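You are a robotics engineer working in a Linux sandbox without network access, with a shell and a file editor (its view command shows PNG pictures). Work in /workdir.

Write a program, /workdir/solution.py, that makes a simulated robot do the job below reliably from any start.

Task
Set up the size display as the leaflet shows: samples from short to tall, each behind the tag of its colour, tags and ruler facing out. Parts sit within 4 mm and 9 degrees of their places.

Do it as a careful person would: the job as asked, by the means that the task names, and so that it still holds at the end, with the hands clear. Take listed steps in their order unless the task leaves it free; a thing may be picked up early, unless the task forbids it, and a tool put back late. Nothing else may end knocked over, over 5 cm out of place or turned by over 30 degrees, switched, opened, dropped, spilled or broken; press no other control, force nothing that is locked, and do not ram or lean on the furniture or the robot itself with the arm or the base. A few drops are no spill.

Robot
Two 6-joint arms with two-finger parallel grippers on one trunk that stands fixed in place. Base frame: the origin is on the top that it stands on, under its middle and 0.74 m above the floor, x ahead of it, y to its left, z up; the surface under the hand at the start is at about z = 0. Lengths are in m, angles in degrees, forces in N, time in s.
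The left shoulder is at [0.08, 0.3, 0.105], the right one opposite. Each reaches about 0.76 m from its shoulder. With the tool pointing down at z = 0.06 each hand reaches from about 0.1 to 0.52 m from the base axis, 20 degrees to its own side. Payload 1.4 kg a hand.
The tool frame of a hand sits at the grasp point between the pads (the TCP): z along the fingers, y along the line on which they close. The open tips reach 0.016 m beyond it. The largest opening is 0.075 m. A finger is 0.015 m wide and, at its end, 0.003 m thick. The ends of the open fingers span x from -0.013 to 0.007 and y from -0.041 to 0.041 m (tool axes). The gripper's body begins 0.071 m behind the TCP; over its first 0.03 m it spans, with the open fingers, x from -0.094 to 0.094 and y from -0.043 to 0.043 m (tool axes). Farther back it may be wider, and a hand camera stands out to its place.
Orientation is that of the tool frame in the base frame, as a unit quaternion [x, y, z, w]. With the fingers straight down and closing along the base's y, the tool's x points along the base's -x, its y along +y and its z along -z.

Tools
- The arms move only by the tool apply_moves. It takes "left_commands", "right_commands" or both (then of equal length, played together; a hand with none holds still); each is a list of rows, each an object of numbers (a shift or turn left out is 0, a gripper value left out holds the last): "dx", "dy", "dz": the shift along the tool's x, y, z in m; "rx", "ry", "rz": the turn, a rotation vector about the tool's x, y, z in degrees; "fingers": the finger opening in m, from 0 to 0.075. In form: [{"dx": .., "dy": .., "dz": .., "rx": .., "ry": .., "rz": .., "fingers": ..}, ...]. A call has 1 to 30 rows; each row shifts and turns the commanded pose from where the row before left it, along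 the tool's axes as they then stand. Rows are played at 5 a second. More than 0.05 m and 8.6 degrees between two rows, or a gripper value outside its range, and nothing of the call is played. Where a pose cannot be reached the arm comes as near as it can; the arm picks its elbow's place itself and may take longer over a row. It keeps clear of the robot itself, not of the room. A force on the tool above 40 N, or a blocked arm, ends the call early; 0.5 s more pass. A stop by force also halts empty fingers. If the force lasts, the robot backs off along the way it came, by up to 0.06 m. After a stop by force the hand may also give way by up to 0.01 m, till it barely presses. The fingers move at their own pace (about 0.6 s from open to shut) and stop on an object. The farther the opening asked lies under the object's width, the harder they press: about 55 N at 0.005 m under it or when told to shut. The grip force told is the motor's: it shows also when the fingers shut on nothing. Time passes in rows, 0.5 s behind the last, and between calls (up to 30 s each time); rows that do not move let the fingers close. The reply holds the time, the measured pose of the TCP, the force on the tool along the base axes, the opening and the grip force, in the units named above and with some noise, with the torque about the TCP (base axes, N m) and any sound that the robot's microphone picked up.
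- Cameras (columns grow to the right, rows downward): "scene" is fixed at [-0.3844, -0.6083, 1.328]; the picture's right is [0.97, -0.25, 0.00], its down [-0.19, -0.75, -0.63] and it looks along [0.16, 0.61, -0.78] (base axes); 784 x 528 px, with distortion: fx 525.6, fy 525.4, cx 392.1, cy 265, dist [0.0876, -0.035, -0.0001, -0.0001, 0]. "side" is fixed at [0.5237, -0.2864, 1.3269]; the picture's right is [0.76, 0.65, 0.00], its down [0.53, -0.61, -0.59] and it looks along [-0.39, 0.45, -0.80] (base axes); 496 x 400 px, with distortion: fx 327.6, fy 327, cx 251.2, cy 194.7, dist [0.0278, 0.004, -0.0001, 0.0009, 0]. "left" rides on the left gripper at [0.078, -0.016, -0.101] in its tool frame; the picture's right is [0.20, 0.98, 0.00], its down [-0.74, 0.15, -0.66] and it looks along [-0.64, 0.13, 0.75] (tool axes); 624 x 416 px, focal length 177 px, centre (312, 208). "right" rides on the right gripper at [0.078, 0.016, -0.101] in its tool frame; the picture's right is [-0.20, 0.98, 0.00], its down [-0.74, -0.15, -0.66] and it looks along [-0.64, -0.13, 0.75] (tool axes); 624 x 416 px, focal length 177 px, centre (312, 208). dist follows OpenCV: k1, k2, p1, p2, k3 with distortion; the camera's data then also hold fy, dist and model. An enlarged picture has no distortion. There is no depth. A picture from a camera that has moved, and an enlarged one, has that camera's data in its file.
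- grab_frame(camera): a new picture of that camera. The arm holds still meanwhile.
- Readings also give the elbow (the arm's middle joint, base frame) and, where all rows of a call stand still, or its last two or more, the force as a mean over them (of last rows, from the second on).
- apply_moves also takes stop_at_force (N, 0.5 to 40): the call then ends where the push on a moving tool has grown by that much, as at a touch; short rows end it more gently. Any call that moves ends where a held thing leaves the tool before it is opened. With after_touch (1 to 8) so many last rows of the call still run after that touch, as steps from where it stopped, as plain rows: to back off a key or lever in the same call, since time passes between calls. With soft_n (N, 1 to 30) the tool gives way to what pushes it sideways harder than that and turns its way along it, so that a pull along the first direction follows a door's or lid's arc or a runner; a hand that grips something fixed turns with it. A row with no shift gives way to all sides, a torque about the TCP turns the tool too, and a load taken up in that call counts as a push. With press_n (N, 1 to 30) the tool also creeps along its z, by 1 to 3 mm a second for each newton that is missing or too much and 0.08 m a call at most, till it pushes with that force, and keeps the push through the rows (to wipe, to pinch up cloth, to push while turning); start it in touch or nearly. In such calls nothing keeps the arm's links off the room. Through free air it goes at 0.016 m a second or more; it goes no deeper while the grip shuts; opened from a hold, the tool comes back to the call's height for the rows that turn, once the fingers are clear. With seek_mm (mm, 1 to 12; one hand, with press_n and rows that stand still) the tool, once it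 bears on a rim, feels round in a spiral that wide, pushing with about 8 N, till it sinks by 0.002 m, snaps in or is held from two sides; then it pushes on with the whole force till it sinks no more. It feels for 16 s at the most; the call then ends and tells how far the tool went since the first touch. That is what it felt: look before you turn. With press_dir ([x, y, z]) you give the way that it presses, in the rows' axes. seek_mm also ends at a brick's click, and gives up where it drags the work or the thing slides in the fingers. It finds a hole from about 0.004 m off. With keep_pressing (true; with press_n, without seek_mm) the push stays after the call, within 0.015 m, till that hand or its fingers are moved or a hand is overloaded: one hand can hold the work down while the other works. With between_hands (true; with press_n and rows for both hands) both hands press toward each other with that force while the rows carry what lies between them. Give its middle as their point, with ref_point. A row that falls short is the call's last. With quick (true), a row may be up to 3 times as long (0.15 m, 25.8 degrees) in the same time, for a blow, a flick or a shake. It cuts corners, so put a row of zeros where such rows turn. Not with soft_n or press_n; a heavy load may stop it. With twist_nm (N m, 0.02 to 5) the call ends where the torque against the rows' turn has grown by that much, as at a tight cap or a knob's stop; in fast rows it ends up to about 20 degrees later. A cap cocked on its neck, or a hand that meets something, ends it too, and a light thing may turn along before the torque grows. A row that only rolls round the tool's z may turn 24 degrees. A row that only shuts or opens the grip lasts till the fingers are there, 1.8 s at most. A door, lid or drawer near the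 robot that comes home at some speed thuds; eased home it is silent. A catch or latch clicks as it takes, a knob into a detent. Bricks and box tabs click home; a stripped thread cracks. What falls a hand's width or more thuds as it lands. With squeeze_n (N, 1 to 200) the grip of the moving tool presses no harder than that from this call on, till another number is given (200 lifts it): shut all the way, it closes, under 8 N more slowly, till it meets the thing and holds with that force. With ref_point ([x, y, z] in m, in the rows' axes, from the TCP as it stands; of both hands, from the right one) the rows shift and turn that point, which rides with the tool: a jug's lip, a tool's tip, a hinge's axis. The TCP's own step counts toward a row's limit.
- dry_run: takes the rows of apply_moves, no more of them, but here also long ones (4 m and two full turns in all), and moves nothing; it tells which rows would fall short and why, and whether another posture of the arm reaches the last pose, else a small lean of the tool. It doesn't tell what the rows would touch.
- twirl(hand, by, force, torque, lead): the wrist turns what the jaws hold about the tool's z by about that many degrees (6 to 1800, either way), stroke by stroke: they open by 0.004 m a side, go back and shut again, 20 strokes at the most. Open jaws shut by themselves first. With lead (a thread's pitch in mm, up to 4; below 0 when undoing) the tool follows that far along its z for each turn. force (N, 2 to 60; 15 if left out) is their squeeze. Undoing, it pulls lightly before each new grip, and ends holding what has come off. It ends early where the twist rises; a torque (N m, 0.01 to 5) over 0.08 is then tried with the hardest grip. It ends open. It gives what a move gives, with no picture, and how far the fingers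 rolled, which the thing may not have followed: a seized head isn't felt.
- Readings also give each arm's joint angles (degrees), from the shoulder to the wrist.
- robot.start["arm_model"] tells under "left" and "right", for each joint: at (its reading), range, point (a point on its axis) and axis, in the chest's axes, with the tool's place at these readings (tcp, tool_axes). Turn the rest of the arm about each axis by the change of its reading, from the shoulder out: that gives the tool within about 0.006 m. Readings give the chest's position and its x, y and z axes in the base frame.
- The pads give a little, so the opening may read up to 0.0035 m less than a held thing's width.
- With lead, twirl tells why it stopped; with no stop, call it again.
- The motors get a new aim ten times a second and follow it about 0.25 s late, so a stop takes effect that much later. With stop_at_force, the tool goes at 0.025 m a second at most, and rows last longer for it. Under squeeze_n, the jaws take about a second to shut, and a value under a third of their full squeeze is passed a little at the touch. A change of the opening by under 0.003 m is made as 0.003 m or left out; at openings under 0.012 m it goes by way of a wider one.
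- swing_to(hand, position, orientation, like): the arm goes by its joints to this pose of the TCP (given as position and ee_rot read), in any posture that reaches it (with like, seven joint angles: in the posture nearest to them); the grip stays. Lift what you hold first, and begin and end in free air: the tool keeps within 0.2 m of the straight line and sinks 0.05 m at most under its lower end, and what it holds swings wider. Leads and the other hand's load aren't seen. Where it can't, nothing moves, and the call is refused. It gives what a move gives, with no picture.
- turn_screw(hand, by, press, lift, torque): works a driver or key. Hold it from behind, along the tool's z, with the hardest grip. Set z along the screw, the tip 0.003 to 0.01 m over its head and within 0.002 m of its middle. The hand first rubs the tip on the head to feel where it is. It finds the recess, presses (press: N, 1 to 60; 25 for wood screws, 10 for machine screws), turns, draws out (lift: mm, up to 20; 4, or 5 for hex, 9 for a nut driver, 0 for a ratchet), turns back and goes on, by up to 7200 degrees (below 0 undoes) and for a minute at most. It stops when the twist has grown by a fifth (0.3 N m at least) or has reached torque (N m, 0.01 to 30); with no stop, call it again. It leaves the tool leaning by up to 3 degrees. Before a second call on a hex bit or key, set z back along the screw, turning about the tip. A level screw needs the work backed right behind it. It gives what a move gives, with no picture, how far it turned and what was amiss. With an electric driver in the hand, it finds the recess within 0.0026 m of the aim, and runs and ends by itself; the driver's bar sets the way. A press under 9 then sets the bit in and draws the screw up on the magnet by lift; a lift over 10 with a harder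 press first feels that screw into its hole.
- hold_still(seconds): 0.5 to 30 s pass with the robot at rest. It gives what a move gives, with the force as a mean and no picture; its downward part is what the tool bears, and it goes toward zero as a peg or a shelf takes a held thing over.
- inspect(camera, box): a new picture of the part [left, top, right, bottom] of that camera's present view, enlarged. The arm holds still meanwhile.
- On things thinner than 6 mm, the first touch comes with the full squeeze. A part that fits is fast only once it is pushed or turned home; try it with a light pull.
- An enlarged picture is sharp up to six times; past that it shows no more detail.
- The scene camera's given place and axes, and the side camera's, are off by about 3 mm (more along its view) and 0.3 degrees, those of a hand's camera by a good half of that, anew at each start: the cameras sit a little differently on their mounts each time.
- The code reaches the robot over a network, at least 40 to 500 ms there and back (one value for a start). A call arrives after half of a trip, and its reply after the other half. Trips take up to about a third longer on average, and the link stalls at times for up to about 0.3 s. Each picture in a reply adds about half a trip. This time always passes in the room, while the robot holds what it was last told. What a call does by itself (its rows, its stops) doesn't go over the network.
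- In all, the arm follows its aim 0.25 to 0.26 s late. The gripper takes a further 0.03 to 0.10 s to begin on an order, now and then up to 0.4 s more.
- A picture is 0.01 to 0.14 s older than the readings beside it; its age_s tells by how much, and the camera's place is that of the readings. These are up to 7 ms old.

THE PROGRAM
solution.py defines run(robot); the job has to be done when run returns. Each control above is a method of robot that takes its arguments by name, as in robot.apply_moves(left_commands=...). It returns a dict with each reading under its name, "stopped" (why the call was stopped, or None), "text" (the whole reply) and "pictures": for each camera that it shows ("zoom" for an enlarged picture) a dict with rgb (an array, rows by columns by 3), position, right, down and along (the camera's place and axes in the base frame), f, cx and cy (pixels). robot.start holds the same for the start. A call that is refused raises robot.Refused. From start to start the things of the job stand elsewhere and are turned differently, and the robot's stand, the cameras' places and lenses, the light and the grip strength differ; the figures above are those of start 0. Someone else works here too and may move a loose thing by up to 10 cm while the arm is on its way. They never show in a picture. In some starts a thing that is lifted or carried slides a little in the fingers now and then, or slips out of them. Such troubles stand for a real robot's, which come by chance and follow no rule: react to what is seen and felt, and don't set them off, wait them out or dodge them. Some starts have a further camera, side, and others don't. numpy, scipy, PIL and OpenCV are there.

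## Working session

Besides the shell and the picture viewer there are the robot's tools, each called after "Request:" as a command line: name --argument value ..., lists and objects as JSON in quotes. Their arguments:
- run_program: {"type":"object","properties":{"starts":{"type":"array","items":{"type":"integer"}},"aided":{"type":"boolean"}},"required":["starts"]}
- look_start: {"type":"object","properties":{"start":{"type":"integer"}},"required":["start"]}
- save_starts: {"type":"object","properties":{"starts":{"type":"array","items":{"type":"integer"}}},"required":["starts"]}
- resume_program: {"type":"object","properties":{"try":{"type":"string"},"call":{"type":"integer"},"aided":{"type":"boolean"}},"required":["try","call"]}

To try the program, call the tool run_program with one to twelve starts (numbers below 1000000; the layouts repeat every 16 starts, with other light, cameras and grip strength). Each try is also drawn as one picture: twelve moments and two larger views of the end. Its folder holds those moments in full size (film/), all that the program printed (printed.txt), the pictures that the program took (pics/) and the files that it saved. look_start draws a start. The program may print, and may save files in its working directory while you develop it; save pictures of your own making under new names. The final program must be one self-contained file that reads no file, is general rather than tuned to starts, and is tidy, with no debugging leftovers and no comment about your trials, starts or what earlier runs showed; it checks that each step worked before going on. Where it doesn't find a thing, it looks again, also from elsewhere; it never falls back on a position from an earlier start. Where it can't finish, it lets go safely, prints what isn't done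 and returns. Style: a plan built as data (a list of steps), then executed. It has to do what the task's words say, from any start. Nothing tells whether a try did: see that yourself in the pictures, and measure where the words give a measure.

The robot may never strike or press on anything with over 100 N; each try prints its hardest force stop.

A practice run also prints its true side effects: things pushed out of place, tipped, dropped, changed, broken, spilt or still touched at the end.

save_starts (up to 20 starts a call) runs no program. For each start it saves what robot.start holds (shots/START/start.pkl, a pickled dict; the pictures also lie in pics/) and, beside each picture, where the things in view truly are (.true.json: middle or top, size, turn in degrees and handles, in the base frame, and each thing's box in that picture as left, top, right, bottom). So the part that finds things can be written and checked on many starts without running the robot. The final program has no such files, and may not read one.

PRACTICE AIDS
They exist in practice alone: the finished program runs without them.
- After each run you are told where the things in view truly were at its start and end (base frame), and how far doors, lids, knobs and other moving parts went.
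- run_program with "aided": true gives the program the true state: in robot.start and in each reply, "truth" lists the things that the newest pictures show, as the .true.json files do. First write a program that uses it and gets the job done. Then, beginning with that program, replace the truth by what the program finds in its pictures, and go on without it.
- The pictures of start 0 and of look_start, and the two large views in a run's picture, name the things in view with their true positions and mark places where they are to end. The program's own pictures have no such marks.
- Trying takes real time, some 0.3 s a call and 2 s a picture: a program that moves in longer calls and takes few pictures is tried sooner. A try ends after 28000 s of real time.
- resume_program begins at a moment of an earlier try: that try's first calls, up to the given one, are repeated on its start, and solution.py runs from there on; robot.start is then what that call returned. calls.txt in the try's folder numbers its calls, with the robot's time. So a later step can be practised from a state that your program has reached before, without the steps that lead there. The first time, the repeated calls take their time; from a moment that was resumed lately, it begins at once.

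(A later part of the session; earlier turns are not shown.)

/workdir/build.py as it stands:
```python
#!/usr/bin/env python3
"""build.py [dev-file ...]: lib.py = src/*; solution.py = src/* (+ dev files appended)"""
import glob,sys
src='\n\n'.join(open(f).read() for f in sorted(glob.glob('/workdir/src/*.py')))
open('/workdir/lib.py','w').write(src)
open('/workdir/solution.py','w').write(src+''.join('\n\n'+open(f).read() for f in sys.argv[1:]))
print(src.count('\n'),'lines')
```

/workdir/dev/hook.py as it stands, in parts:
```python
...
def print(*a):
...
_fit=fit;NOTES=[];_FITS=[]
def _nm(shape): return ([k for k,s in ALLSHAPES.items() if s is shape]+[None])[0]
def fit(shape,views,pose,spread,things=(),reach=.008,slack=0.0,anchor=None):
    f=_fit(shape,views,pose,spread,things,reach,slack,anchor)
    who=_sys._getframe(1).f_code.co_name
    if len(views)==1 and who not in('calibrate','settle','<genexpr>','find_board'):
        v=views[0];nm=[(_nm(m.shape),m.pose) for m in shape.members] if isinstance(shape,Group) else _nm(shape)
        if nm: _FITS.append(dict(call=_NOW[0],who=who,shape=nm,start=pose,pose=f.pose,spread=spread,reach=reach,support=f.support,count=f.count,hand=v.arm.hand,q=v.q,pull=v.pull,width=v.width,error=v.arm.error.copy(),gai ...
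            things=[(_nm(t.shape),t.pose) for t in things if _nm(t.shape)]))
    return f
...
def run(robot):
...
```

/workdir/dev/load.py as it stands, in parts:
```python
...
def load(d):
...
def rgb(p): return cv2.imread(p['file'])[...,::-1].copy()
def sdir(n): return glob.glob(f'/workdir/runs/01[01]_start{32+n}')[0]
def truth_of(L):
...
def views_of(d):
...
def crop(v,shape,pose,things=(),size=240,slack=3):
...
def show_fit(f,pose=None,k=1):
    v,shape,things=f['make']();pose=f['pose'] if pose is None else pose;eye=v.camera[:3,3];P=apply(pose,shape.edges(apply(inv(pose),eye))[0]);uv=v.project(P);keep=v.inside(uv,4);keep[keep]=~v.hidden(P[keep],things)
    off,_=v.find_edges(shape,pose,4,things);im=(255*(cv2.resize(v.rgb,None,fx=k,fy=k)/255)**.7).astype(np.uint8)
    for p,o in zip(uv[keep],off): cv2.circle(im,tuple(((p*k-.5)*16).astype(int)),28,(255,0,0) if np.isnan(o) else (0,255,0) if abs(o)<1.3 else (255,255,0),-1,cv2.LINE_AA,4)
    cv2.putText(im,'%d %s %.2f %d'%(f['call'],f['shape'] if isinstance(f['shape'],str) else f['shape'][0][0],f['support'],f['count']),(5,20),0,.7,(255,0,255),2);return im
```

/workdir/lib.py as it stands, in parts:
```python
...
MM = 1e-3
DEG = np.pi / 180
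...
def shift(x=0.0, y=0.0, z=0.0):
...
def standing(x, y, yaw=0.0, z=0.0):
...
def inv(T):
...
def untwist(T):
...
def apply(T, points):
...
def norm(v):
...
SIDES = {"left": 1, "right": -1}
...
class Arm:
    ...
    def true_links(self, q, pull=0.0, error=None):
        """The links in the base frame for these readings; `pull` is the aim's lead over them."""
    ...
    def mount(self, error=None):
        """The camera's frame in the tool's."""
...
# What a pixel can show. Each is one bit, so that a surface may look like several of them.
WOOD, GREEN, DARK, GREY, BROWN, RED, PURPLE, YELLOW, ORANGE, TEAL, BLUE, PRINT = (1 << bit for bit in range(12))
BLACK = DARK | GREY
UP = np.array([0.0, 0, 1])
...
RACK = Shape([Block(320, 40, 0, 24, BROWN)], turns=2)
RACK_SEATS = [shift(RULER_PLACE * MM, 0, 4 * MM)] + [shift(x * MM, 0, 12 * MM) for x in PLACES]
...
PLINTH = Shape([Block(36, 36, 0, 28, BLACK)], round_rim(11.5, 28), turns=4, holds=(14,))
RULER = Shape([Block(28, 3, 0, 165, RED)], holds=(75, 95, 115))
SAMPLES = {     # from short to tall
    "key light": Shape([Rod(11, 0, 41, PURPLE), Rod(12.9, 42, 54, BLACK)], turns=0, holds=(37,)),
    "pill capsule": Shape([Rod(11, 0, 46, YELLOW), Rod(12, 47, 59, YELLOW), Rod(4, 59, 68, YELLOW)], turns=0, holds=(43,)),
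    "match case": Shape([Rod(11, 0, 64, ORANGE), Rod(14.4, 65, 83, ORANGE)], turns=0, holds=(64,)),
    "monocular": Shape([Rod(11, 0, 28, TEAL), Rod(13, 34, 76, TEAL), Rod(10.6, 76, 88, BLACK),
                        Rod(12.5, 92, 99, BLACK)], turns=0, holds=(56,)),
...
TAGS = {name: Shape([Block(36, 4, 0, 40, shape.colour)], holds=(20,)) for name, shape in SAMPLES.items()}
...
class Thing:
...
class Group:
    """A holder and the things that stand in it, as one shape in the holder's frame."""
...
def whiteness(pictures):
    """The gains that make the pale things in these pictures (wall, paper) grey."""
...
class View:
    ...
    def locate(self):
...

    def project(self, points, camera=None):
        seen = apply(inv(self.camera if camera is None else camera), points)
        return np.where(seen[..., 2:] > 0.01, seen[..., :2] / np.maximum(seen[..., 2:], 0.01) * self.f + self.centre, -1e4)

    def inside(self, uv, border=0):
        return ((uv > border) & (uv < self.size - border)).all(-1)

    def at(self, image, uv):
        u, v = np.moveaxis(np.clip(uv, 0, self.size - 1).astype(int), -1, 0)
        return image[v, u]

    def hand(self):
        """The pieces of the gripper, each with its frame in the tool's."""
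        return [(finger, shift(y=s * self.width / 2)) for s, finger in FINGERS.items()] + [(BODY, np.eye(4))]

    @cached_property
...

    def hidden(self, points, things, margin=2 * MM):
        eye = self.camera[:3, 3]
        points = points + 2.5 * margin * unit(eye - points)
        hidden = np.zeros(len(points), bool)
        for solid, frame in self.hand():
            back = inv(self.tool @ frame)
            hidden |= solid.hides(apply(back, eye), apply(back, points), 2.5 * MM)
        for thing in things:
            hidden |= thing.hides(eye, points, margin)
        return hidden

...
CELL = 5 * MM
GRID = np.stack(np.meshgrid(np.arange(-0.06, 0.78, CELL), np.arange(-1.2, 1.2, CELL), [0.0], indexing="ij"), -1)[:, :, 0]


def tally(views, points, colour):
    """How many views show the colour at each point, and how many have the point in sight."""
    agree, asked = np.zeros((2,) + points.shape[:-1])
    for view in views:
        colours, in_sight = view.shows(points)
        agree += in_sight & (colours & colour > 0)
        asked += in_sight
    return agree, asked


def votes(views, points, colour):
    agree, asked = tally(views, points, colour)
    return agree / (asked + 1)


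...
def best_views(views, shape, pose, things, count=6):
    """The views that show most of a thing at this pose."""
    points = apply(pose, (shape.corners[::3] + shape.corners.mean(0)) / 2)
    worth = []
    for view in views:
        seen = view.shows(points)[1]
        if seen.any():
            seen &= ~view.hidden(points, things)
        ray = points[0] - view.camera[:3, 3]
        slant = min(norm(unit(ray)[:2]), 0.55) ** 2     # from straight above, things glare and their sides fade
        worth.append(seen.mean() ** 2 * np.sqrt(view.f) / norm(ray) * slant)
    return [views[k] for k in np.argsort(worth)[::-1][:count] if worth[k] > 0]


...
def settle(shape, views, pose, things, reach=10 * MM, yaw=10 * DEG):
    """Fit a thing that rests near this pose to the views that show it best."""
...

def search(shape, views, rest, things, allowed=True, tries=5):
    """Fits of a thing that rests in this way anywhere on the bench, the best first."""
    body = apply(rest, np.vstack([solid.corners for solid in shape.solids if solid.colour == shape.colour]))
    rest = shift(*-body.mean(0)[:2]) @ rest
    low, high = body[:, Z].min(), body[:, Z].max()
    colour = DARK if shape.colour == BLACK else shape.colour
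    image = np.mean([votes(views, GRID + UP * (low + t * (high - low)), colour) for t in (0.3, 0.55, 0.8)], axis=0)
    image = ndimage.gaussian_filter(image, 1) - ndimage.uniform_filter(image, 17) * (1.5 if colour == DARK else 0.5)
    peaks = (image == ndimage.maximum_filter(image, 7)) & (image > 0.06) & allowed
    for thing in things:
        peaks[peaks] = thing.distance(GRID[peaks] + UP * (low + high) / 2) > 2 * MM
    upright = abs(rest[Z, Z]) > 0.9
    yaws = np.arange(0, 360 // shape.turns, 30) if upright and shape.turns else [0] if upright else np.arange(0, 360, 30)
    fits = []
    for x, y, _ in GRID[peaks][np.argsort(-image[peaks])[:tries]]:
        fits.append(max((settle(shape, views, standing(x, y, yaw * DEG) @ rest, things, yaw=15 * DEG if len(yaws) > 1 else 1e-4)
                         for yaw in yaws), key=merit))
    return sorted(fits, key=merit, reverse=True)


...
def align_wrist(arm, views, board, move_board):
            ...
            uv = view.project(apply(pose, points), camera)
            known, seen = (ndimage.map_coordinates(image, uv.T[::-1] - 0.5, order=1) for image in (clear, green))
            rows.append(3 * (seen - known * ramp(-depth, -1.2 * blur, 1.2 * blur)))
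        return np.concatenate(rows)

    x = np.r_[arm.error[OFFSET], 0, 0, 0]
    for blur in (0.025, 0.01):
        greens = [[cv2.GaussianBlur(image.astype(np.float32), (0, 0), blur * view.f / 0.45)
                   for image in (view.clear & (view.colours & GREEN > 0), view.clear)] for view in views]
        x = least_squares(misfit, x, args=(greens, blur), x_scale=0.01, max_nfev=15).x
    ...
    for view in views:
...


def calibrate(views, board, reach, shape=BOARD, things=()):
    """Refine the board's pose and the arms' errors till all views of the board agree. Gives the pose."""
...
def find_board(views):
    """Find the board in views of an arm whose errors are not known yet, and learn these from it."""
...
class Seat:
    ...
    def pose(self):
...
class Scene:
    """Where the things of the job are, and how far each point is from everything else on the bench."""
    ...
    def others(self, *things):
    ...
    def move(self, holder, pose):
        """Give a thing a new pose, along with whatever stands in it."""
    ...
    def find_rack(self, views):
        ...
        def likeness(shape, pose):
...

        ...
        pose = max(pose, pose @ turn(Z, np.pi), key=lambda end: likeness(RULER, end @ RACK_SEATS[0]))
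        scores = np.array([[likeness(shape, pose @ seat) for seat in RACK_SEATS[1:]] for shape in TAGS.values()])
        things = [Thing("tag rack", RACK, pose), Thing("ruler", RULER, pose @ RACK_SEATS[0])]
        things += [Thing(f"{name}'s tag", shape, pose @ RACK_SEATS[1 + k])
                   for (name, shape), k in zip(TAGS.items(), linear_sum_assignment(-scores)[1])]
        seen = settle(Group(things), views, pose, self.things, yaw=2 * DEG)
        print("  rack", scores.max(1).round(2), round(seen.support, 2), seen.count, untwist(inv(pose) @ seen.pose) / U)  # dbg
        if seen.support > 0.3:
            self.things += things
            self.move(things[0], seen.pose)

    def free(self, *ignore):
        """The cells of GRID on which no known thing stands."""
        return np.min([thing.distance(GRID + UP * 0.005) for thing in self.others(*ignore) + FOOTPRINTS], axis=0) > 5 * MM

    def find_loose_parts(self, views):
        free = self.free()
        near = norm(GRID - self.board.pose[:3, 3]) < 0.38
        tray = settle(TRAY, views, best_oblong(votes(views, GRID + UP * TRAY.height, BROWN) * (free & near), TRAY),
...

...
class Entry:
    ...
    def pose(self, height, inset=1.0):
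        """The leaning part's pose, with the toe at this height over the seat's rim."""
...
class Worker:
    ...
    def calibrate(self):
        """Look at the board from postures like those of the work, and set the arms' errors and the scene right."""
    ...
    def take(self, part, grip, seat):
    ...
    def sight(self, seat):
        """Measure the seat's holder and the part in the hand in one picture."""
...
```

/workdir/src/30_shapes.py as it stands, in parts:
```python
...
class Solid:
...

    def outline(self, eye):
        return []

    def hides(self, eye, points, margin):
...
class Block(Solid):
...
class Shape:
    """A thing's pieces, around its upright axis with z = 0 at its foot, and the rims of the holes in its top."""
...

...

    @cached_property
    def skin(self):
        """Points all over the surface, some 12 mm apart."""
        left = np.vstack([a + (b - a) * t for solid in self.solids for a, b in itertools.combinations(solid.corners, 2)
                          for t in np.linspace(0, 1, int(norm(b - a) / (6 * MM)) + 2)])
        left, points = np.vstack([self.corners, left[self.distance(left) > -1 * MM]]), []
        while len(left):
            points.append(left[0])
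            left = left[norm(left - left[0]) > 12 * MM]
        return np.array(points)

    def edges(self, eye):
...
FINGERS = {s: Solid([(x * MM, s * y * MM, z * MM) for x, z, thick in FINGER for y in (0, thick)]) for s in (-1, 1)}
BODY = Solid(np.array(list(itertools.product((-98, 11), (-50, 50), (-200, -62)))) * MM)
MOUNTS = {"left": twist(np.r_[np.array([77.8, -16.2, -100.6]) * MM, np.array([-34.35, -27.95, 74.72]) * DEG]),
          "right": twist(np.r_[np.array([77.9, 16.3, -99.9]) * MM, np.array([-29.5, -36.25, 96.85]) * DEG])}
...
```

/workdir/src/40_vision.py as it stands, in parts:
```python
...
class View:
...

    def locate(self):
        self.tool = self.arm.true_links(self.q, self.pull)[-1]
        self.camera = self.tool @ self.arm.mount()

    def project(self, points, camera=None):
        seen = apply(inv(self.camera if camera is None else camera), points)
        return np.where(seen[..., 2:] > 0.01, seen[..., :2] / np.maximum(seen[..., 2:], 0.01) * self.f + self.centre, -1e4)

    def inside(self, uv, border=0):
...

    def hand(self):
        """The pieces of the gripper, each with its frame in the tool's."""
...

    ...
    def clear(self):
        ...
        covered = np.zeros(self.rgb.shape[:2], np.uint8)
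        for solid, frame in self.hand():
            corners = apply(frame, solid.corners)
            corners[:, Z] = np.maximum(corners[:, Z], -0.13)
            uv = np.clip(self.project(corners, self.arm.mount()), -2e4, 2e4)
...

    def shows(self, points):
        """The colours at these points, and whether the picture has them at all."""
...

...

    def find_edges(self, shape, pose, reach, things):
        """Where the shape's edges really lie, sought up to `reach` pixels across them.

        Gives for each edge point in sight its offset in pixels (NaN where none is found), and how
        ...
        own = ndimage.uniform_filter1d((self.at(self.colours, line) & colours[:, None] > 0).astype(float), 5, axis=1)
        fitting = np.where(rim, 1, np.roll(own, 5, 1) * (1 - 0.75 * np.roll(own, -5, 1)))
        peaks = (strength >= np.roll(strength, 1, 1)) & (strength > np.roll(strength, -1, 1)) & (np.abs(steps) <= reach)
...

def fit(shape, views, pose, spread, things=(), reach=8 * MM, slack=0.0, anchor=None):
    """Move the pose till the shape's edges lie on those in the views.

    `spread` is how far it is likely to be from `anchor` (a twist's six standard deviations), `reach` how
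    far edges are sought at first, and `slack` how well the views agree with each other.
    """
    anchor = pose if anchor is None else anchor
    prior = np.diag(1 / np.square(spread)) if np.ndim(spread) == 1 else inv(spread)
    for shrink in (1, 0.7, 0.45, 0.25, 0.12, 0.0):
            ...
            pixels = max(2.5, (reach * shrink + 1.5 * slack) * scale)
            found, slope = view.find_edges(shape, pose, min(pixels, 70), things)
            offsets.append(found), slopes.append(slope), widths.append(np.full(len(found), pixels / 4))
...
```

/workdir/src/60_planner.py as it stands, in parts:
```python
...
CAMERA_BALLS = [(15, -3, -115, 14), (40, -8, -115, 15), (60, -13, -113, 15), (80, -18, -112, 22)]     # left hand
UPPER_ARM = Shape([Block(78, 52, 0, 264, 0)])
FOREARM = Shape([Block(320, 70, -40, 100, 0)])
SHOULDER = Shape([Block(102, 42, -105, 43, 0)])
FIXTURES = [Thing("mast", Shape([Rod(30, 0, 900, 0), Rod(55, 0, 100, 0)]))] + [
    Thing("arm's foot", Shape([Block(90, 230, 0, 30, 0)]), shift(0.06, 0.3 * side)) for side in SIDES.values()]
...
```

View /workdir/tmp/a.png

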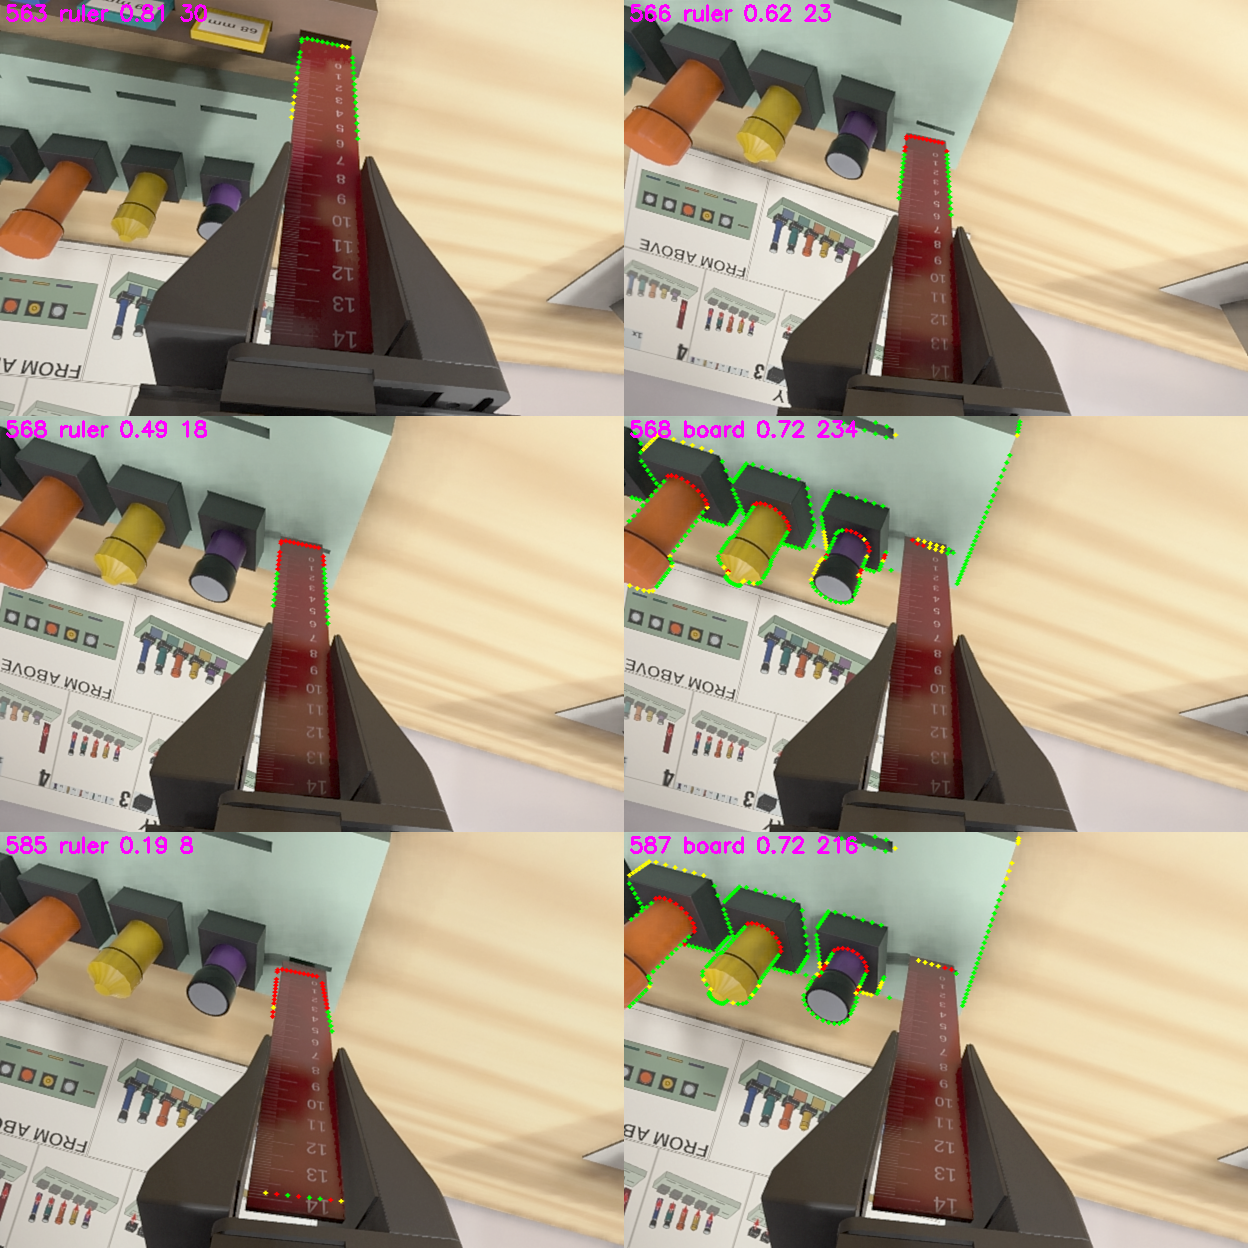

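```bash
cd /workdir/dev; export OMP_NUM_THREADS=1; python3 - <<'E'
from load import *
L=load('/workdir/runs/017_start70')
T=truth_of(L)
for t in T:
    if t['name'] in('plinth','display board') or t['name'] in SAMPLES: print(t['name'],t['centre'],t['yaw'])
ims=[cv2.imread(f'/workdir/runs/017_start70/film/'+sorted(os.listdir('/workdir/runs/017_start70/film'))[k]) for k in (0,-1)]
print(ims[0].shape)
cv2.imwrite('/workdir/tmp/a.png',np.hstack(ims))
E
```

```text
display board [0.44, 0.294, 0.014] -99.0
plinth [0.275, 0.694, 0.014] -135.0
key light [0.305, -0.073, 0.027] 106.0
plinth [0.088, 0.453, 0.014] 157.0
pill capsule [0.486, -0.031, 0.034] 30.0
plinth [0.373, 0.53, 0.014] 1.0
plinth [0.559, 0.563, 0.014] -91.0
monocular [0.095, 0.084, 0.05] 61.0
plinth [0.349, 0.605, 0.014] -159.0
penlight [0.34, 0.054, 0.066] -87.0
match case [0.229, 0.161, 0.042] 37.0
(400, 640, 3)
```

View /workdir/tmp/a.png

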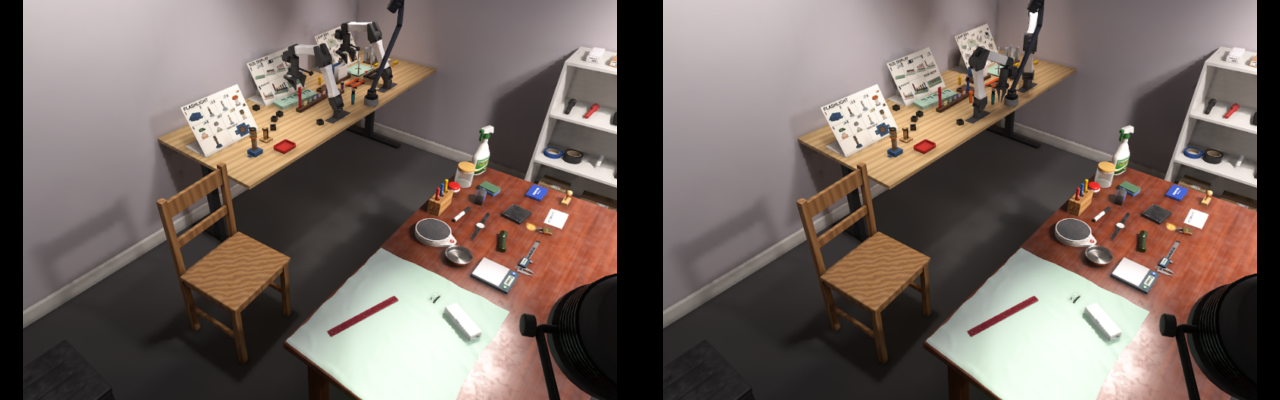

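```bash
cd /workdir/dev; export OMP_NUM_THREADS=1; cat > t_re.py <<'E'
from load import *
import time
# t_re.py run : rebuild the scene from the survey + calibration pictures of a run
def rebuild(d,upto=None):
    arms,V,T=views_of(d);W=V[:84]
    for h,a in arms.items(): a.gains=whiteness([v.rgb for v in W if v.arm is a and v.f<200])
    t=time.time();b=find_board(W);t1=time.time();S=Scene(list(arms.values()),W,b);t2=time.time()
    n=84
    L=pickle.load(open(d+'/trace.txt','rb')) if 0 else None
    W=V[:upto or 98];things=S.others(S.board);pose=calibrate(W,S.board.pose,10*MM,things=things);pose=calibrate(W,pose,4*MM,things=things);t3=time.time()
    S=Scene(list(arms.values()),W,pose);print('times',t1-t,t2-t1,t3-t2,time.time()-t3)
    return S,V,T
if __name__=='__main__':
    S,V,T=rebuild('/workdir/runs/'+sys.argv[1],int(sys.argv[2]) if len(sys.argv)>2 else None)
    for t in S.things+S.doubts:
        if t.shape is PLINTH: print(t in S.things,t.pose[:3,3])
    pickle.dump(({a.hand:a.error for a in S.arms},[(t.name,t.pose) for t in S.things]),open('/workdir/tmp/re.pkl','wb'))
E
python3 t_re.py 017_start70 93
```

```text
  rack [0.16 0.06 0.04 0.09 0.02] 0.57 929 [ 3.56   5.929 -0.132 -0.024 -0.02   0.545]
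  tray 0.93
   key light [0.57, 0.01]
   pill capsule [0.85, 0.37, 0.29, 0.23, 0.23]
   match case [0.93, 0.32, 0.17, 0.14, 0.13]
   monocular [0.75, 0.06, 0.05, 0.02, 0.01]
   penlight [0.76, 0.24, 0.24, 0.23, 0.17, 0.1]
   plinth [0.82, 0.75, 0.73, 0.71, 0.47, 0.27, 0.24, 0.21, 0.2, 0.18, 0.16, 0.09, 0.07]
  rack [0.16 0.09 0.03 0.11 0.03] 0.63 968 [ 3.634  5.38   0.292 -0.014  0.015  0.74 ]
  tray 0.93
   key light [0.62, 0.01]
   pill capsule [0.83, 0.38, 0.29, 0.21, 0.16]
   match case [0.94, 0.32, 0.25, 0.15, 0.13]
   monocular [0.76, 0.05, 0.04, 0.03, 0.01]
   penlight [0.75, 0.24, 0.22, 0.21, 0.2, 0.18]
   plinth [0.84, 0.74, 0.72, 0.68, 0.44, 0.25, 0.21, 0.2, 0.16, 0.14, 0.13, 0.1, 0.08]
times 9.66719651222229 35.431682109832764 6.053559064865112 33.44274568557739
True [0.571 0.561 0.   ]
True [0.288 0.696 0.   ]
True [ 0.362  0.606 -0.   ]
True [ 0.384  0.531 -0.   ]
False [0.097 0.46  0.   ]
False [-0.065  0.593  0.   ]
False [-0.067  0.531  0.   ]
False [-0.067  0.379 -0.   ]
False [ 0.278 -0.34  -0.   ]
False [-0.067  0.221 -0.   ]
False [-0.062  0.439  0.   ]
False [-0.067  0.304 -0.   ]
False [-0.065 -0.067 -0.   ]
```

```bash
cd /workdir/dev; export OMP_NUM_THREADS=1; cat > t_one.py <<'E'
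from load import *
arms,V,T=views_of('/workdir/runs/017_start70');E,th=pickle.load(open('/workdir/tmp/re.pkl','rb'))
for h,a in arms.items(): a.error=E[h];a.gains=whiteness([v.rgb for v in V[:84] if v.arm is a and v.f<200])
for v in V: v.locate()
print(len(V))
P=standing(.097,.46,157*DEG)
B=best_views(V[:93],PLINTH,P,[],6)
f=settle(PLINTH,V[:93],P,[]);print(f.support,f.count,untwist(inv(P)@f.pose)/U)
ims=[crop(v,PLINTH,f.pose,size=200) for v in B]
ims+=[cv2.resize(v.rgb,(300,200)) for v in V[93:101]]
im=np.vstack([np.hstack(ims[:6]),np.hstack(ims[6:10]),np.hstack(ims[10:14])])
cv2.imwrite('/workdir/tmp/a.png',im[...,::-1])
E
python3 t_one.py
```

```text
105
0.4552380952380952 239 [ 0.291  0.4    0.155  0.    -0.    -3.144]
```

View /workdir/tmp/a.png

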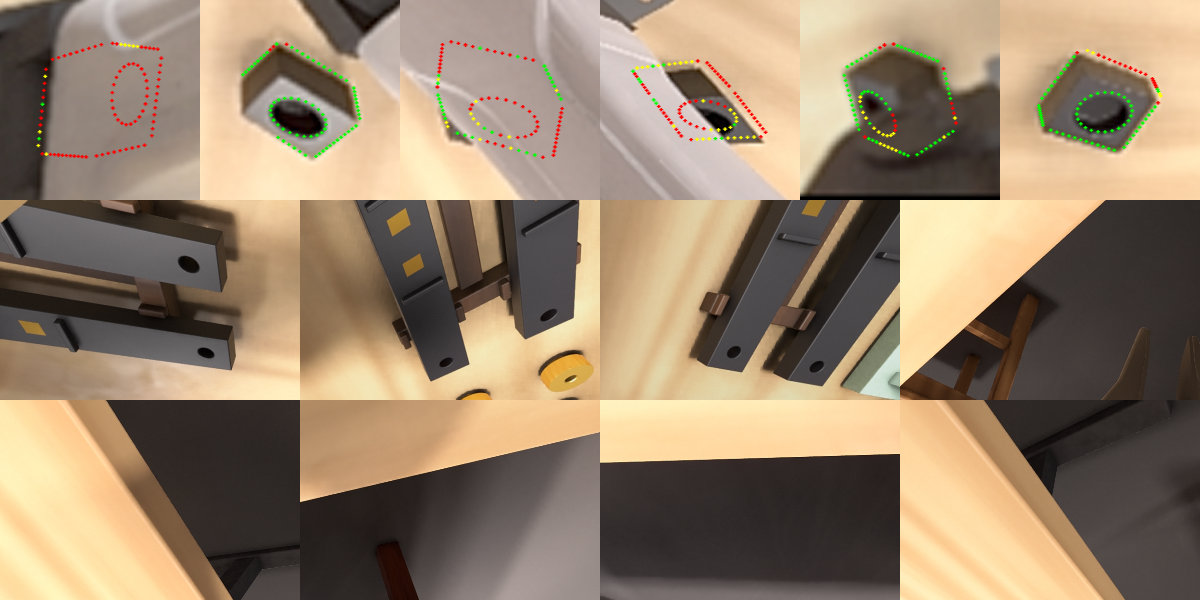

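```bash
cd /workdir/dev; export OMP_NUM_THREADS=1; cat > t_dist.py <<'E'
from load import *
# jumps of things in the truth while not near a hand
for d in sys.argv[1:]:
    L=pickle.load(open('/workdir/runs/%s/log.pkl'%d,'rb'));seen=[];print(d)
    for i,(n,kw,r) in enumerate(L):
        if not r.get('pictures'): 
            if 'left_position' in r: last=r
            continue
        if i==0: last=r
        for t in r.get('truth') or []:
            c=np.array(t['centre']);same=[s for s in seen if s[0]==t['name']]
            if any(norm(s[1]-c)<.004 for s in same): continue
            hand=min(norm(c-np.array(last[h+'_position'])) for h in SIDES)
            if i>130 and hand>.08 or i<=130 and len(same)>=(5 if t['name'] in('plinth','size tag') else 1): print('  ',i,t['name'],t['centre'],t['yaw'],t['tilt'],'hand',round(hand,2))
            seen.append((t['name'],c))
E
python3 t_dist.py 017_start64 017_start65 017_start73 017_start70 | head -50; cat ../runs/017_start64/printed.txt | head
```

```text
017_start64
   545 penlight [0.33, 0.045, 0.091] -119.0 0 hand 0.09
017_start65
   462 penlight [0.347, 0.035, 0.091] -63.0 0 hand 0.08
017_start73
017_start70
Not done: the key light's tag, as the key light's tag missed its seat
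troubles 13
```

```bash
cd /workdir/dev; export OMP_NUM_THREADS=1; python3 - <<'E'
from load import *
for n in range(16):
    T=truth_of(pickle.load(open(sdir(n)+'/log.pkl','rb')))
    ru=[t for t in T if t['name']=='short ruler'][0];tg=[t for t in T if t['name']=='size tag'];b=[t for t in T if t['name']=='display board'][0]
    d=np.mean([t['centre'] for t in tg],0)-ru['centre']
    print(n,'board',b['centre'][:2],b['yaw'],'rack dir',round(np.degrees(np.arctan2(d[1],d[0]))),'ruler',ru['yaw'],'tags',[t['yaw'] for t in tg],'minx',min(t['centre'][0] for t in T))
E
```

```text
0 board [0.307, 0.172] -88.0 rack dir -90 ruler -90.0 tags [-90.0, -90.0, -90.0, -90.0] minx 0.096
1 board [0.332, 0.163] -92.0 rack dir -87 ruler -87.0 tags [-87.0, -87.0, -87.0, -87.0] minx 0.104
2 board [0.374, 0.176] 87.0 rack dir -89 ruler -88.0 tags [-88.0, -88.0, -88.0, -88.0] minx 0.152
3 board [0.342, 0.284] 83.0 rack dir -86 ruler -85.0 tags [-85.0, -85.0, -85.0, -85.0] minx -0.022
4 board [0.375, 0.28] -91.0 rack dir -89 ruler -88.0 tags [-88.0, -88.0, -88.0, -88.0] minx 0.092
5 board [0.33, 0.04] -83.0 rack dir -91 ruler -90.0 tags [-90.0, -90.0, -90.0, -90.0] minx 0.087
6 board [0.44, 0.294] -99.0 rack dir -89 ruler -88.0 tags [-88.0, -88.0, -88.0, -88.0, -88.0] minx 0.088
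7 board [0.417, 0.235] -81.0 rack dir -77 ruler -77.0 tags [-77.0, -77.0, -77.0, -77.0] minx 0.136
8 board [0.458, 0.353] 87.0 rack dir -88 ruler -87.0 tags [-87.0, -87.0, -87.0, -87.0, -87.0] minx 0.119
9 board [0.4, 0.33] -90.0 rack dir -85 ruler -85.0 tags [-85.0, -85.0, -85.0, -85.0, -85.0] minx 0.188
10 board [0.394, 0.352] -99.0 rack dir -91 ruler -90.0 tags [-90.0, -90.0, -90.0, -90.0, -90.0] minx 0.108
11 board [0.364, 0.0] -93.0 rack dir -92 ruler -92.0 tags [-92.0, -92.0, -92.0, -92.0] minx 0.141
12 board [0.33, 0.052] -83.0 rack dir -91 ruler -90.0 tags [-90.0, -90.0, -90.0, -90.0] minx 0.087
13 board [0.411, 0.255] -92.0 rack dir -91 ruler -90.0 tags [-90.0, -90.0, -90.0, -90.0] minx 0.186
14 board [0.36, 0.296] -85.0 rack dir -86 ruler -86.0 tags [-86.0, -86.0, -86.0, -86.0] minx 0.14
15 board [0.43, 0.299] -83.0 rack dir -90 ruler -89.0 tags [-89.0, -89.0, -89.0, -89.0, -89.0] minx 0.13
```

```bash
cd /workdir; cp -r src tmp/src_ctx4; python3 - <<'E'
import re
def sub(f,a,b,n=1):
    s=open(f).read();assert s.count(a)>=1,(f,a);open(f,'w').write(s.replace(a,b) if n==0 else s.replace(a,b,n))
V='src/40_vision.py'
sub(V,'''    def locate(self):
        self.tool = self.arm.true_links(self.q, self.pull)[-1]
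        self.camera = self.tool @ self.arm.mount()
''','''    def locate(self):
        """Work out where the camera was, and the pieces of the robot that may stand in its way."""
        upper, _, _, self.tool = self.arm.true_links(self.q, self.pull)
        self.camera = self.tool @ self.arm.mount()
        self.blinds = [(finger, self.tool @ shift(y=s * self.width / 2)) for s, finger in FINGERS.items()]
        self.blinds += [(BODY, self.tool), (UPPER_ARM.solids[0], upper), (SHOULDER.solids[0], standing(*upper[:2, 3], self.q[0], upper[Z, 3]))]
        self.__dict__.pop("clear", None)
''')
s=open(V).read()
a=s.index('    def hand(self):');b=s.index('    def shows(self')
s=s[:a]+'''    @cached_property
    def clear(self):
        """The pixels that the robot does not cover."""
        covered = np.zeros(self.rgb.shape[:2], np.uint8)
        for solid, frame in self.blinds:
            uv = self.project(apply(frame, solid.wires))
            if self.inside(uv, -5000).any():
                cv2.fillConvexPoly(covered, cv2.convexHull(uv[self.inside(uv, -5000)].astype(np.int32)), 1)
        return ndimage.maximum_filter(covered, int(0.05 * self.f) | 1) == 0

'''+s[b:]
open(V,'w').write(s)
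sub(V,'''        for solid, frame in self.hand():
            back = inv(self.tool @ frame)
''','''        for solid, frame in self.blinds:
            back = inv(frame)
''')
sub(V,'''    def find_edges(self, shape, pose, reach, things):
        """Where the shape's edges really lie, sought up to `reach` pixels across them.
''','''    def find_edges(self, shape, pose, reach, things, lenient=False):
        """Where the shape's edges really lie, sought up to `reach` pixels across them; if lenient, also where they glare.
''')
sub(V,'''np.roll(own, 5, 1) * (1 - 0.75 * np.roll(own, -5, 1)))''','''np.maximum(np.roll(own, 5, 1) * (1 - 0.75 * np.roll(own, -5, 1)), 0.14 * lenient))''')
sub(V,'''def fit(shape, views, pose, spread, things=(), reach=8 * MM, slack=0.0, anchor=None):''','''def fit(shape, views, pose, spread, things=(), reach=8 * MM, slack=0.0, lenient=False):''')
sub(V,'''`spread` is how far it is likely to be from `anchor` (a twist's six standard deviations), `reach` how
    far edges''','''`spread` is how far off it is likely to be (a twist's covariance, or its six standard deviations), `reach`
    how far edges''')
sub(V,'''    anchor = pose if anchor is None else anchor
''','''    anchor = pose
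''')
sub(V,'min(pixels, 70), things)','min(pixels, 70), things, lenient)')
S='src/30_shapes.py'
sub(S,'''    def outline(self, eye):
        return []
''','''    @cached_property
    def wires(self):
        """Points on the lines between all corners."""
        return np.vstack([np.linspace(a, b, int(norm(b - a) / (6 * MM)) + 2) for a, b in itertools.combinations(self.corners, 2)])

    def outline(self, eye):
        return []
''')
sub(S,'''        left = np.vstack([a + (b - a) * t for solid in self.solids for a, b in itertools.combinations(solid.corners, 2)
                          for t in np.linspace(0, 1, int(norm(b - a) / (6 * MM)) + 2)])
''','''        left = np.vstack([solid.wires for solid in self.solids])
''')
sub(S,'''MOUNTS = {''','''UPPER_ARM = Shape([Block(78, 52, 0, 264, 0)])
FOREARM = Shape([Block(320, 70, -40, 100, 0)])
SHOULDER = Shape([Block(102, 42, -105, 43, 0)])
MOUNTS = {''')
sub('src/60_planner.py','''UPPER_ARM = Shape([Block(78, 52, 0, 264, 0)])
FOREARM = Shape([Block(320, 70, -40, 100, 0)])
SHOULDER = Shape([Block(102, 42, -105, 43, 0)])
''','')
sub('dev/hook.py','slack=0.0,anchor=None):\n    f=_fit(shape,views,pose,spread,things,reach,slack,anchor)','slack=0.0,lenient=False):\n    f=_fit(shape,views,pose,spread,things,reach,slack,lenient)')
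sub('dev/hook.py','reach=reach,support','reach=reach,lenient=lenient,support')
sub('dev/load.py','off,_=v.find_edges(shape,pose,4,things);im=(255*(cv2.resize','off,_=v.find_edges(shape,pose,4,things,f.get("lenient",False));im=(255*(cv2.resize')
E
python3 build.py dev/hook.py; cd dev; export OMP_NUM_THREADS=1; python3 t_one.py; cat > t_prof.py <<'E'
from load import *
import cProfile,pstats
arms,V,T=views_of('/workdir/runs/017_start70');E,th=pickle.load(open('/workdir/tmp/re.pkl','rb'))
for h,a in arms.items(): a.error=E[h];a.gains=whiteness([v.rgb for v in V[:84] if v.arm is a and v.f<200])
for v in V: v.locate()
cProfile.run('S=Scene(list(arms.values()),V[:93],th[0][1])','/tmp/p');pstats.Stats('/tmp/p').sort_stats('cumtime').print_stats(28)
E
python3 t_prof.py | cut -c1-150 | grep -v "^$"
```

```text
1711 lines
105
0.5610687022900763 294 [-0.744  1.072  0.108 -0.001 -0.001  0.058]
  rack [0.16 0.09 0.03 0.11 0.03] 0.63 968 [ 3.634  5.38   0.292 -0.014  0.015  0.74 ]
  tray 0.93
   key light [0.62, 0.01]
   pill capsule [0.83, 0.38, 0.29, 0.21, 0.16]
   match case [0.94, 0.32, 0.25, 0.15, 0.13]
   monocular [0.76, 0.05, 0.04, 0.03, 0.01]
   penlight [0.75, 0.25, 0.24, 0.21, 0.18, 0.1]
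   plinth [0.84, 0.74, 0.73, 0.72, 0.17, 0.17, 0.15, 0.15, 0.14, 0.13, 0.09, 0.09, 0.05]
Wed Dec 30 23:01:27 2026    /tmp/p
         14349102 function calls (14341986 primitive calls) in 43.374 seconds
   Ordered by: cumulative time
   List reduced from 332 to 28 due to restriction <28>
   ncalls  tottime  percall  cumtime  percall filename:lineno(function)
        1    0.000    0.000   43.374   43.374 {built-in method builtins.exec}
        1    0.000    0.000   43.374   43.374 <string>:1(<module>)
        1    0.000    0.000   43.374   43.374 /workdir/lib.py:922(__init__)
        1    0.002    0.002   33.948   33.948 /workdir/lib.py:984(find_loose_parts)
       11    0.031    0.003   32.896    2.991 /workdir/lib.py:765(search)
       97    0.504    0.005   26.538    0.274 /workdir/lib.py:699(tally)
    12931    0.091    0.000   26.498    0.002 /workdir/lib.py:594(shows)
       70    0.003    0.000   26.201    0.374 /workdir/lib.py:709(votes)
       70    0.001    0.000   15.480    0.221 /workdir/lib.py:757(settle)
 5178/410    0.003    0.000   14.037    0.034 {built-in method builtins.max}
       98    0.001    0.000   14.020    0.143 /workdir/lib.py:780(<genexpr>)
       70    0.105    0.002   13.587    0.194 /workdir/lib.py:664(fit)
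     2520    0.684    0.000   13.302    0.005 /workdir/lib.py:610(find_edges)
    23476    6.313    0.000    9.369    0.000 /workdir/lib.py:573(project)
    28382    3.085    0.000    7.791    0.000 /workdir/lib.py:580(at)
    18892    1.682    0.000    5.942    0.000 /workdir/lib.py:577(inside)
     2736    0.165    0.000    5.848    0.002 /workdir/lib.py:430(edges)
   288663    5.332    0.000    5.332    0.000 {method 'reduce' of 'numpy.ufunc' objects}
     3550    0.118    0.000    5.156    0.001 /workdir/lib.py:599(hidden)
        1    0.001    0.001    4.960    4.960 /workdir/lib.py:959(find_rack)
    18892    0.021    0.000    4.260    0.000 {method 'all' of 'numpy.ndarray' objects}
    49628    0.168    0.000    4.126    0.000 /workdir/lib.py:486(hides)
        1    0.006    0.006    4.015    4.015 /workdir/lib.py:789(find_leaflets)
       93    0.003    0.000    3.877    0.042 /workdir/lib.py:561(colours)
```

```bash
cd /workdir/dev; export OMP_NUM_THREADS=1; cat > t_img.py <<'E'
from load import *
arms,V,T=views_of('/workdir/runs/017_start70');E,th=pickle.load(open('/workdir/tmp/re.pkl','rb'))
for h,a in arms.items(): a.error=E[h];a.gains=whiteness([v.rgb for v in V[:84] if v.arm is a and v.f<200])
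for v in V: v.locate()
V=V[:93];out=[]
for c in (DARK,BLACK,WOOD):
    im=np.mean([votes(V,GRID+UP*z,c) for z in (.008,.015,.022)],0)
    if c==WOOD: im=1-im
    out.append(im[::-1,::-1][:,60:380])
out.append(tally(V,GRID+UP*.01,DARK)[1][::-1,::-1][:,60:380]/30)
im=np.vstack([np.hstack(out[:2]),np.hstack(out[2:])]);cv2.imwrite('/workdir/tmp/a.png',cv2.resize(np.clip(im*255,0,255).astype(np.uint8),None,fx=2,fy=2))
E
python3 t_img.py
```

```text
(no output)
```

View /workdir/tmp/a.png

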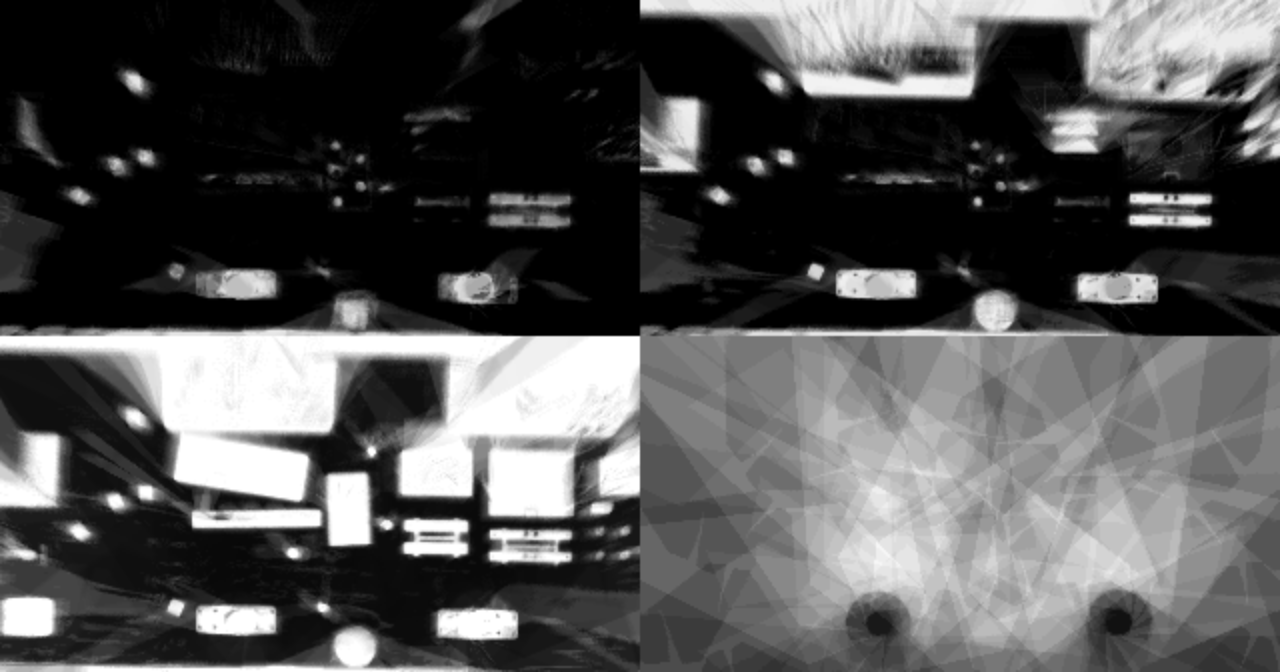

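```bash
cd /workdir; cat > dev/ed.py <<'E'
def sub(f,a,b):
    f='/workdir/'+f;s=open(f).read();assert s.count(a)==1,(f,s.count(a),a);open(f,'w').write(s.replace(a,b))
def between(f,a,b,new):
    f='/workdir/'+f;s=open(f).read();assert s.count(a)==1,(f,s.count(a),a);i=s.index(a);j=s.index(b,i+1) if b else len(s);open(f,'w').write(s[:i]+new+s[j:])
HEAD,GEO,ARM,SHP,VIS,SEA,CAL,SCN,PLN,WRK,RUN=['src/'+n+'.py' for n in '00_head 10_geometry 20_arm 30_shapes 40_vision 45_search 50_calibration 55_scene 60_planner 70_worker 80_plan'.split()]
E
cd dev; python3 - <<'E'
from ed import *
# faster look-ups
sub(SHP,"TEAL, BLUE, PRINT = (1 << bit for bit in range(12))","TEAL, BLUE, PRINT, SEEN = (1 << bit for bit in range(13))")
between(VIS,'''    @cached_property
    def clear(self):''','''    def hidden(self''','''    @cached_property
    def looks(self):
        """The colours of the pixels, all marked SEEN, but none where the robot covers them or on the border."""
        covered = np.zeros(self.rgb.shape[:2], np.uint8)
        for solid, frame in self.blinds:
            uv = self.project(apply(frame, solid.wires))
            if self.inside(uv, -5000).any():
                cv2.fillConvexPoly(covered, cv2.convexHull(uv[self.inside(uv, -5000)].astype(np.int32)), 1)
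        clear = ndimage.maximum_filter(covered, int(0.05 * self.f) | 1) == 0
        return np.pad(((self.colours | SEEN) * clear)[1:-1, 1:-1], 1)

    def shows(self, points):
        return self.at(self.looks, self.project(points))

''')
sub(VIS,'self.__dict__.pop("clear", None)','self.__dict__.pop("looks", None)')
between(VIS,'    def project(self','    @cached_property\n    def looks','''    def project(self, points, camera=None):
        camera = self.camera if camera is None else camera
        x, y, z = np.moveaxis(np.tensordot(points - camera[:3, 3], camera[:3, :3], 1), -1, 0)
        ahead = z > 0.01
        scale = self.f / np.maximum(z, 0.01)
        return np.stack([np.where(ahead, side * scale + middle, -1e4) for side, middle in zip((x, y), self.centre)], -1)

    def inside(self, uv, border=0):
        return ((uv > border) & (uv < self.size - border)).all(-1)

    def at(self, image, uv):
        u, v = (np.clip(uv[..., k], 0, self.size[k] - 1).astype(int) for k in (0, 1))
        return image.take(v * self.size[0] + u)

''')
between(SEA,'def tally(','def votes(','''def tally(views, points, colour):
    """How many views show the colour at each point, and how many have the point in sight."""
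    shown = np.array([view.shows(points) for view in views])
    return [np.count_nonzero(shown & wanted, axis=0) for wanted in (colour, SEEN)]


''')
sub(SEA,"seen = view.shows(points)[1]","seen = view.shows(points) > 0")
sub(CAL,"for image in (view.clear & (view.colours & GREEN > 0), view.clear)]","for image in (view.looks & GREEN > 0, view.looks > 0)]")
between(SEA,'''    colour = DARK if shape.colour == BLACK''','''    for thing in things:
        peaks''','''    scores = []
    for colour in (DARK, BLACK) if shape.colour == BLACK else (shape.colour,):
        image = np.zeros(allowed.shape)
        image[allowed] = np.mean([votes(views, GRID[allowed] + UP * (low + t * (high - low)), colour) for t in (0.3, 0.55, 0.8)], 0)
        scores.append(ndimage.gaussian_filter(image, 1) - ndimage.uniform_filter(image, 17) * (1.5 if colour & DARK else 0.5))
    image = np.max(scores, axis=0)
    peaks = (image == ndimage.maximum_filter(image, 7)) & (image > 0.06) & allowed
''')
sub(SEA,"things, allowed=True, tries=5):","things, allowed, tries=5):")
sub(SEA,'''rests in this way anywhere on the bench, the best first''','''rests in this way on one of the allowed cells, the best first''')
sub(SEA,"np.arange(-0.06, 0.78, CELL)","np.arange(-0.05, 0.78, CELL)")
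between(SCN,'''        scores = np.array([[likeness(shape, pose @ seat)''','''    def free(self''','''        things = [Thing("tag rack", RACK, pose), Thing("ruler", RULER, pose @ RACK_SEATS[0])]
        for _ in range(3):
            scores = np.array([[likeness(shape, pose @ seat) for seat in RACK_SEATS[1:]] for shape in TAGS.values()])
            things[2:] = [Thing(f"{name}'s tag", shape, things[0].pose @ RACK_SEATS[1 + k])
                          for (name, shape), k in zip(TAGS.items(), linear_sum_assignment(-scores)[1])]
            seen = settle(Group(things), views, pose, self.things, yaw=2 * DEG)
            print("  rack", scores.max(1).round(2), round(seen.support, 2), seen.count, untwist(inv(pose) @ seen.pose) / U)  # dbg
            pose = seen.pose
        if seen.support > 0.3:
            self.things += things
            self.move(things[0], pose)

''')
sub(SCN,"        free = self.free()\n        near = norm(GRID - self.board.pose[:3, 3]) < 0.38","        free = self.free() & (np.min([norm(GRID - arm.foot[:3, 3]) for arm in self.arms], axis=0) < 0.68)\n        near = norm(GRID - self.board.pose[:3, 3]) < 0.38")
E
cd ..; python3 build.py dev/hook.py; cd dev; export OMP_NUM_THREADS=1; python3 t_prof.py | cut -c1-150 | grep -v "^$" | head -30
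```

```text
1714 lines
  rack [0.16 0.09 0.03 0.11 0.03] 0.59 978 [ 3.641  5.428  0.297 -0.004 -0.002  0.707]
  rack [0.51 0.2  0.28 0.4  0.33] 0.59 976 [-0.004 -0.006  0.148 -0.005  0.001  0.004]
  rack [0.52 0.2  0.28 0.4  0.33] 0.59 979 [-0.003 -0.006  0.068 -0.004  0.     0.002]
  tray 0.93
   key light [0.63, 0.02]
   pill capsule [0.83, 0.38, 0.29, 0.21, 0.15]
   match case [0.94, 0.32, 0.25, 0.19, 0.13]
   monocular [0.76, 0.05, 0.05, 0.04, 0.02]
   penlight [0.75, 0.24, 0.22, 0.22, 0.2, 0.17]
   plinth [0.84, 0.75, 0.74, 0.72, 0.53, 0.23, 0.23, 0.21, 0.21, 0.2, 0.18, 0.1, 0.0]
Wed Dec 30 23:02:50 2026    /tmp/p
         15181085 function calls (15174091 primitive calls) in 27.087 seconds
   Ordered by: cumulative time
   List reduced from 359 to 28 due to restriction <28>
   ncalls  tottime  percall  cumtime  percall filename:lineno(function)
        1    0.000    0.000   27.087   27.087 {built-in method builtins.exec}
        1    0.000    0.000   27.087   27.087 <string>:1(<module>)
        1    0.001    0.001   27.087   27.087 /workdir/lib.py:923(__init__)
        1    0.003    0.003   18.370   18.370 /workdir/lib.py:987(find_loose_parts)
       72    0.001    0.000   18.196    0.253 /workdir/lib.py:755(settle)
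       11    0.044    0.004   17.703    1.609 /workdir/lib.py:763(search)
 5062/498    0.004    0.000   15.807    0.032 {built-in method builtins.max}
       98    0.001    0.000   15.794    0.161 /workdir/lib.py:781(<genexpr>)
       69    0.121    0.002   15.792    0.229 /workdir/lib.py:666(fit)
     2466    0.804    0.000   15.456    0.006 /workdir/lib.py:612(find_edges)
    18046    0.031    0.000    7.707    0.000 /workdir/lib.py:598(shows)
      150    0.080    0.001    7.500    0.050 /workdir/lib.py:701(tally)
      123    0.006    0.000    7.368    0.060 /workdir/lib.py:707(votes)
     3114    0.194    0.000    6.567    0.002 /workdir/lib.py:430(edges)
     3725    0.140    0.000    5.966    0.002 /workdir/lib.py:601(hidden)
```

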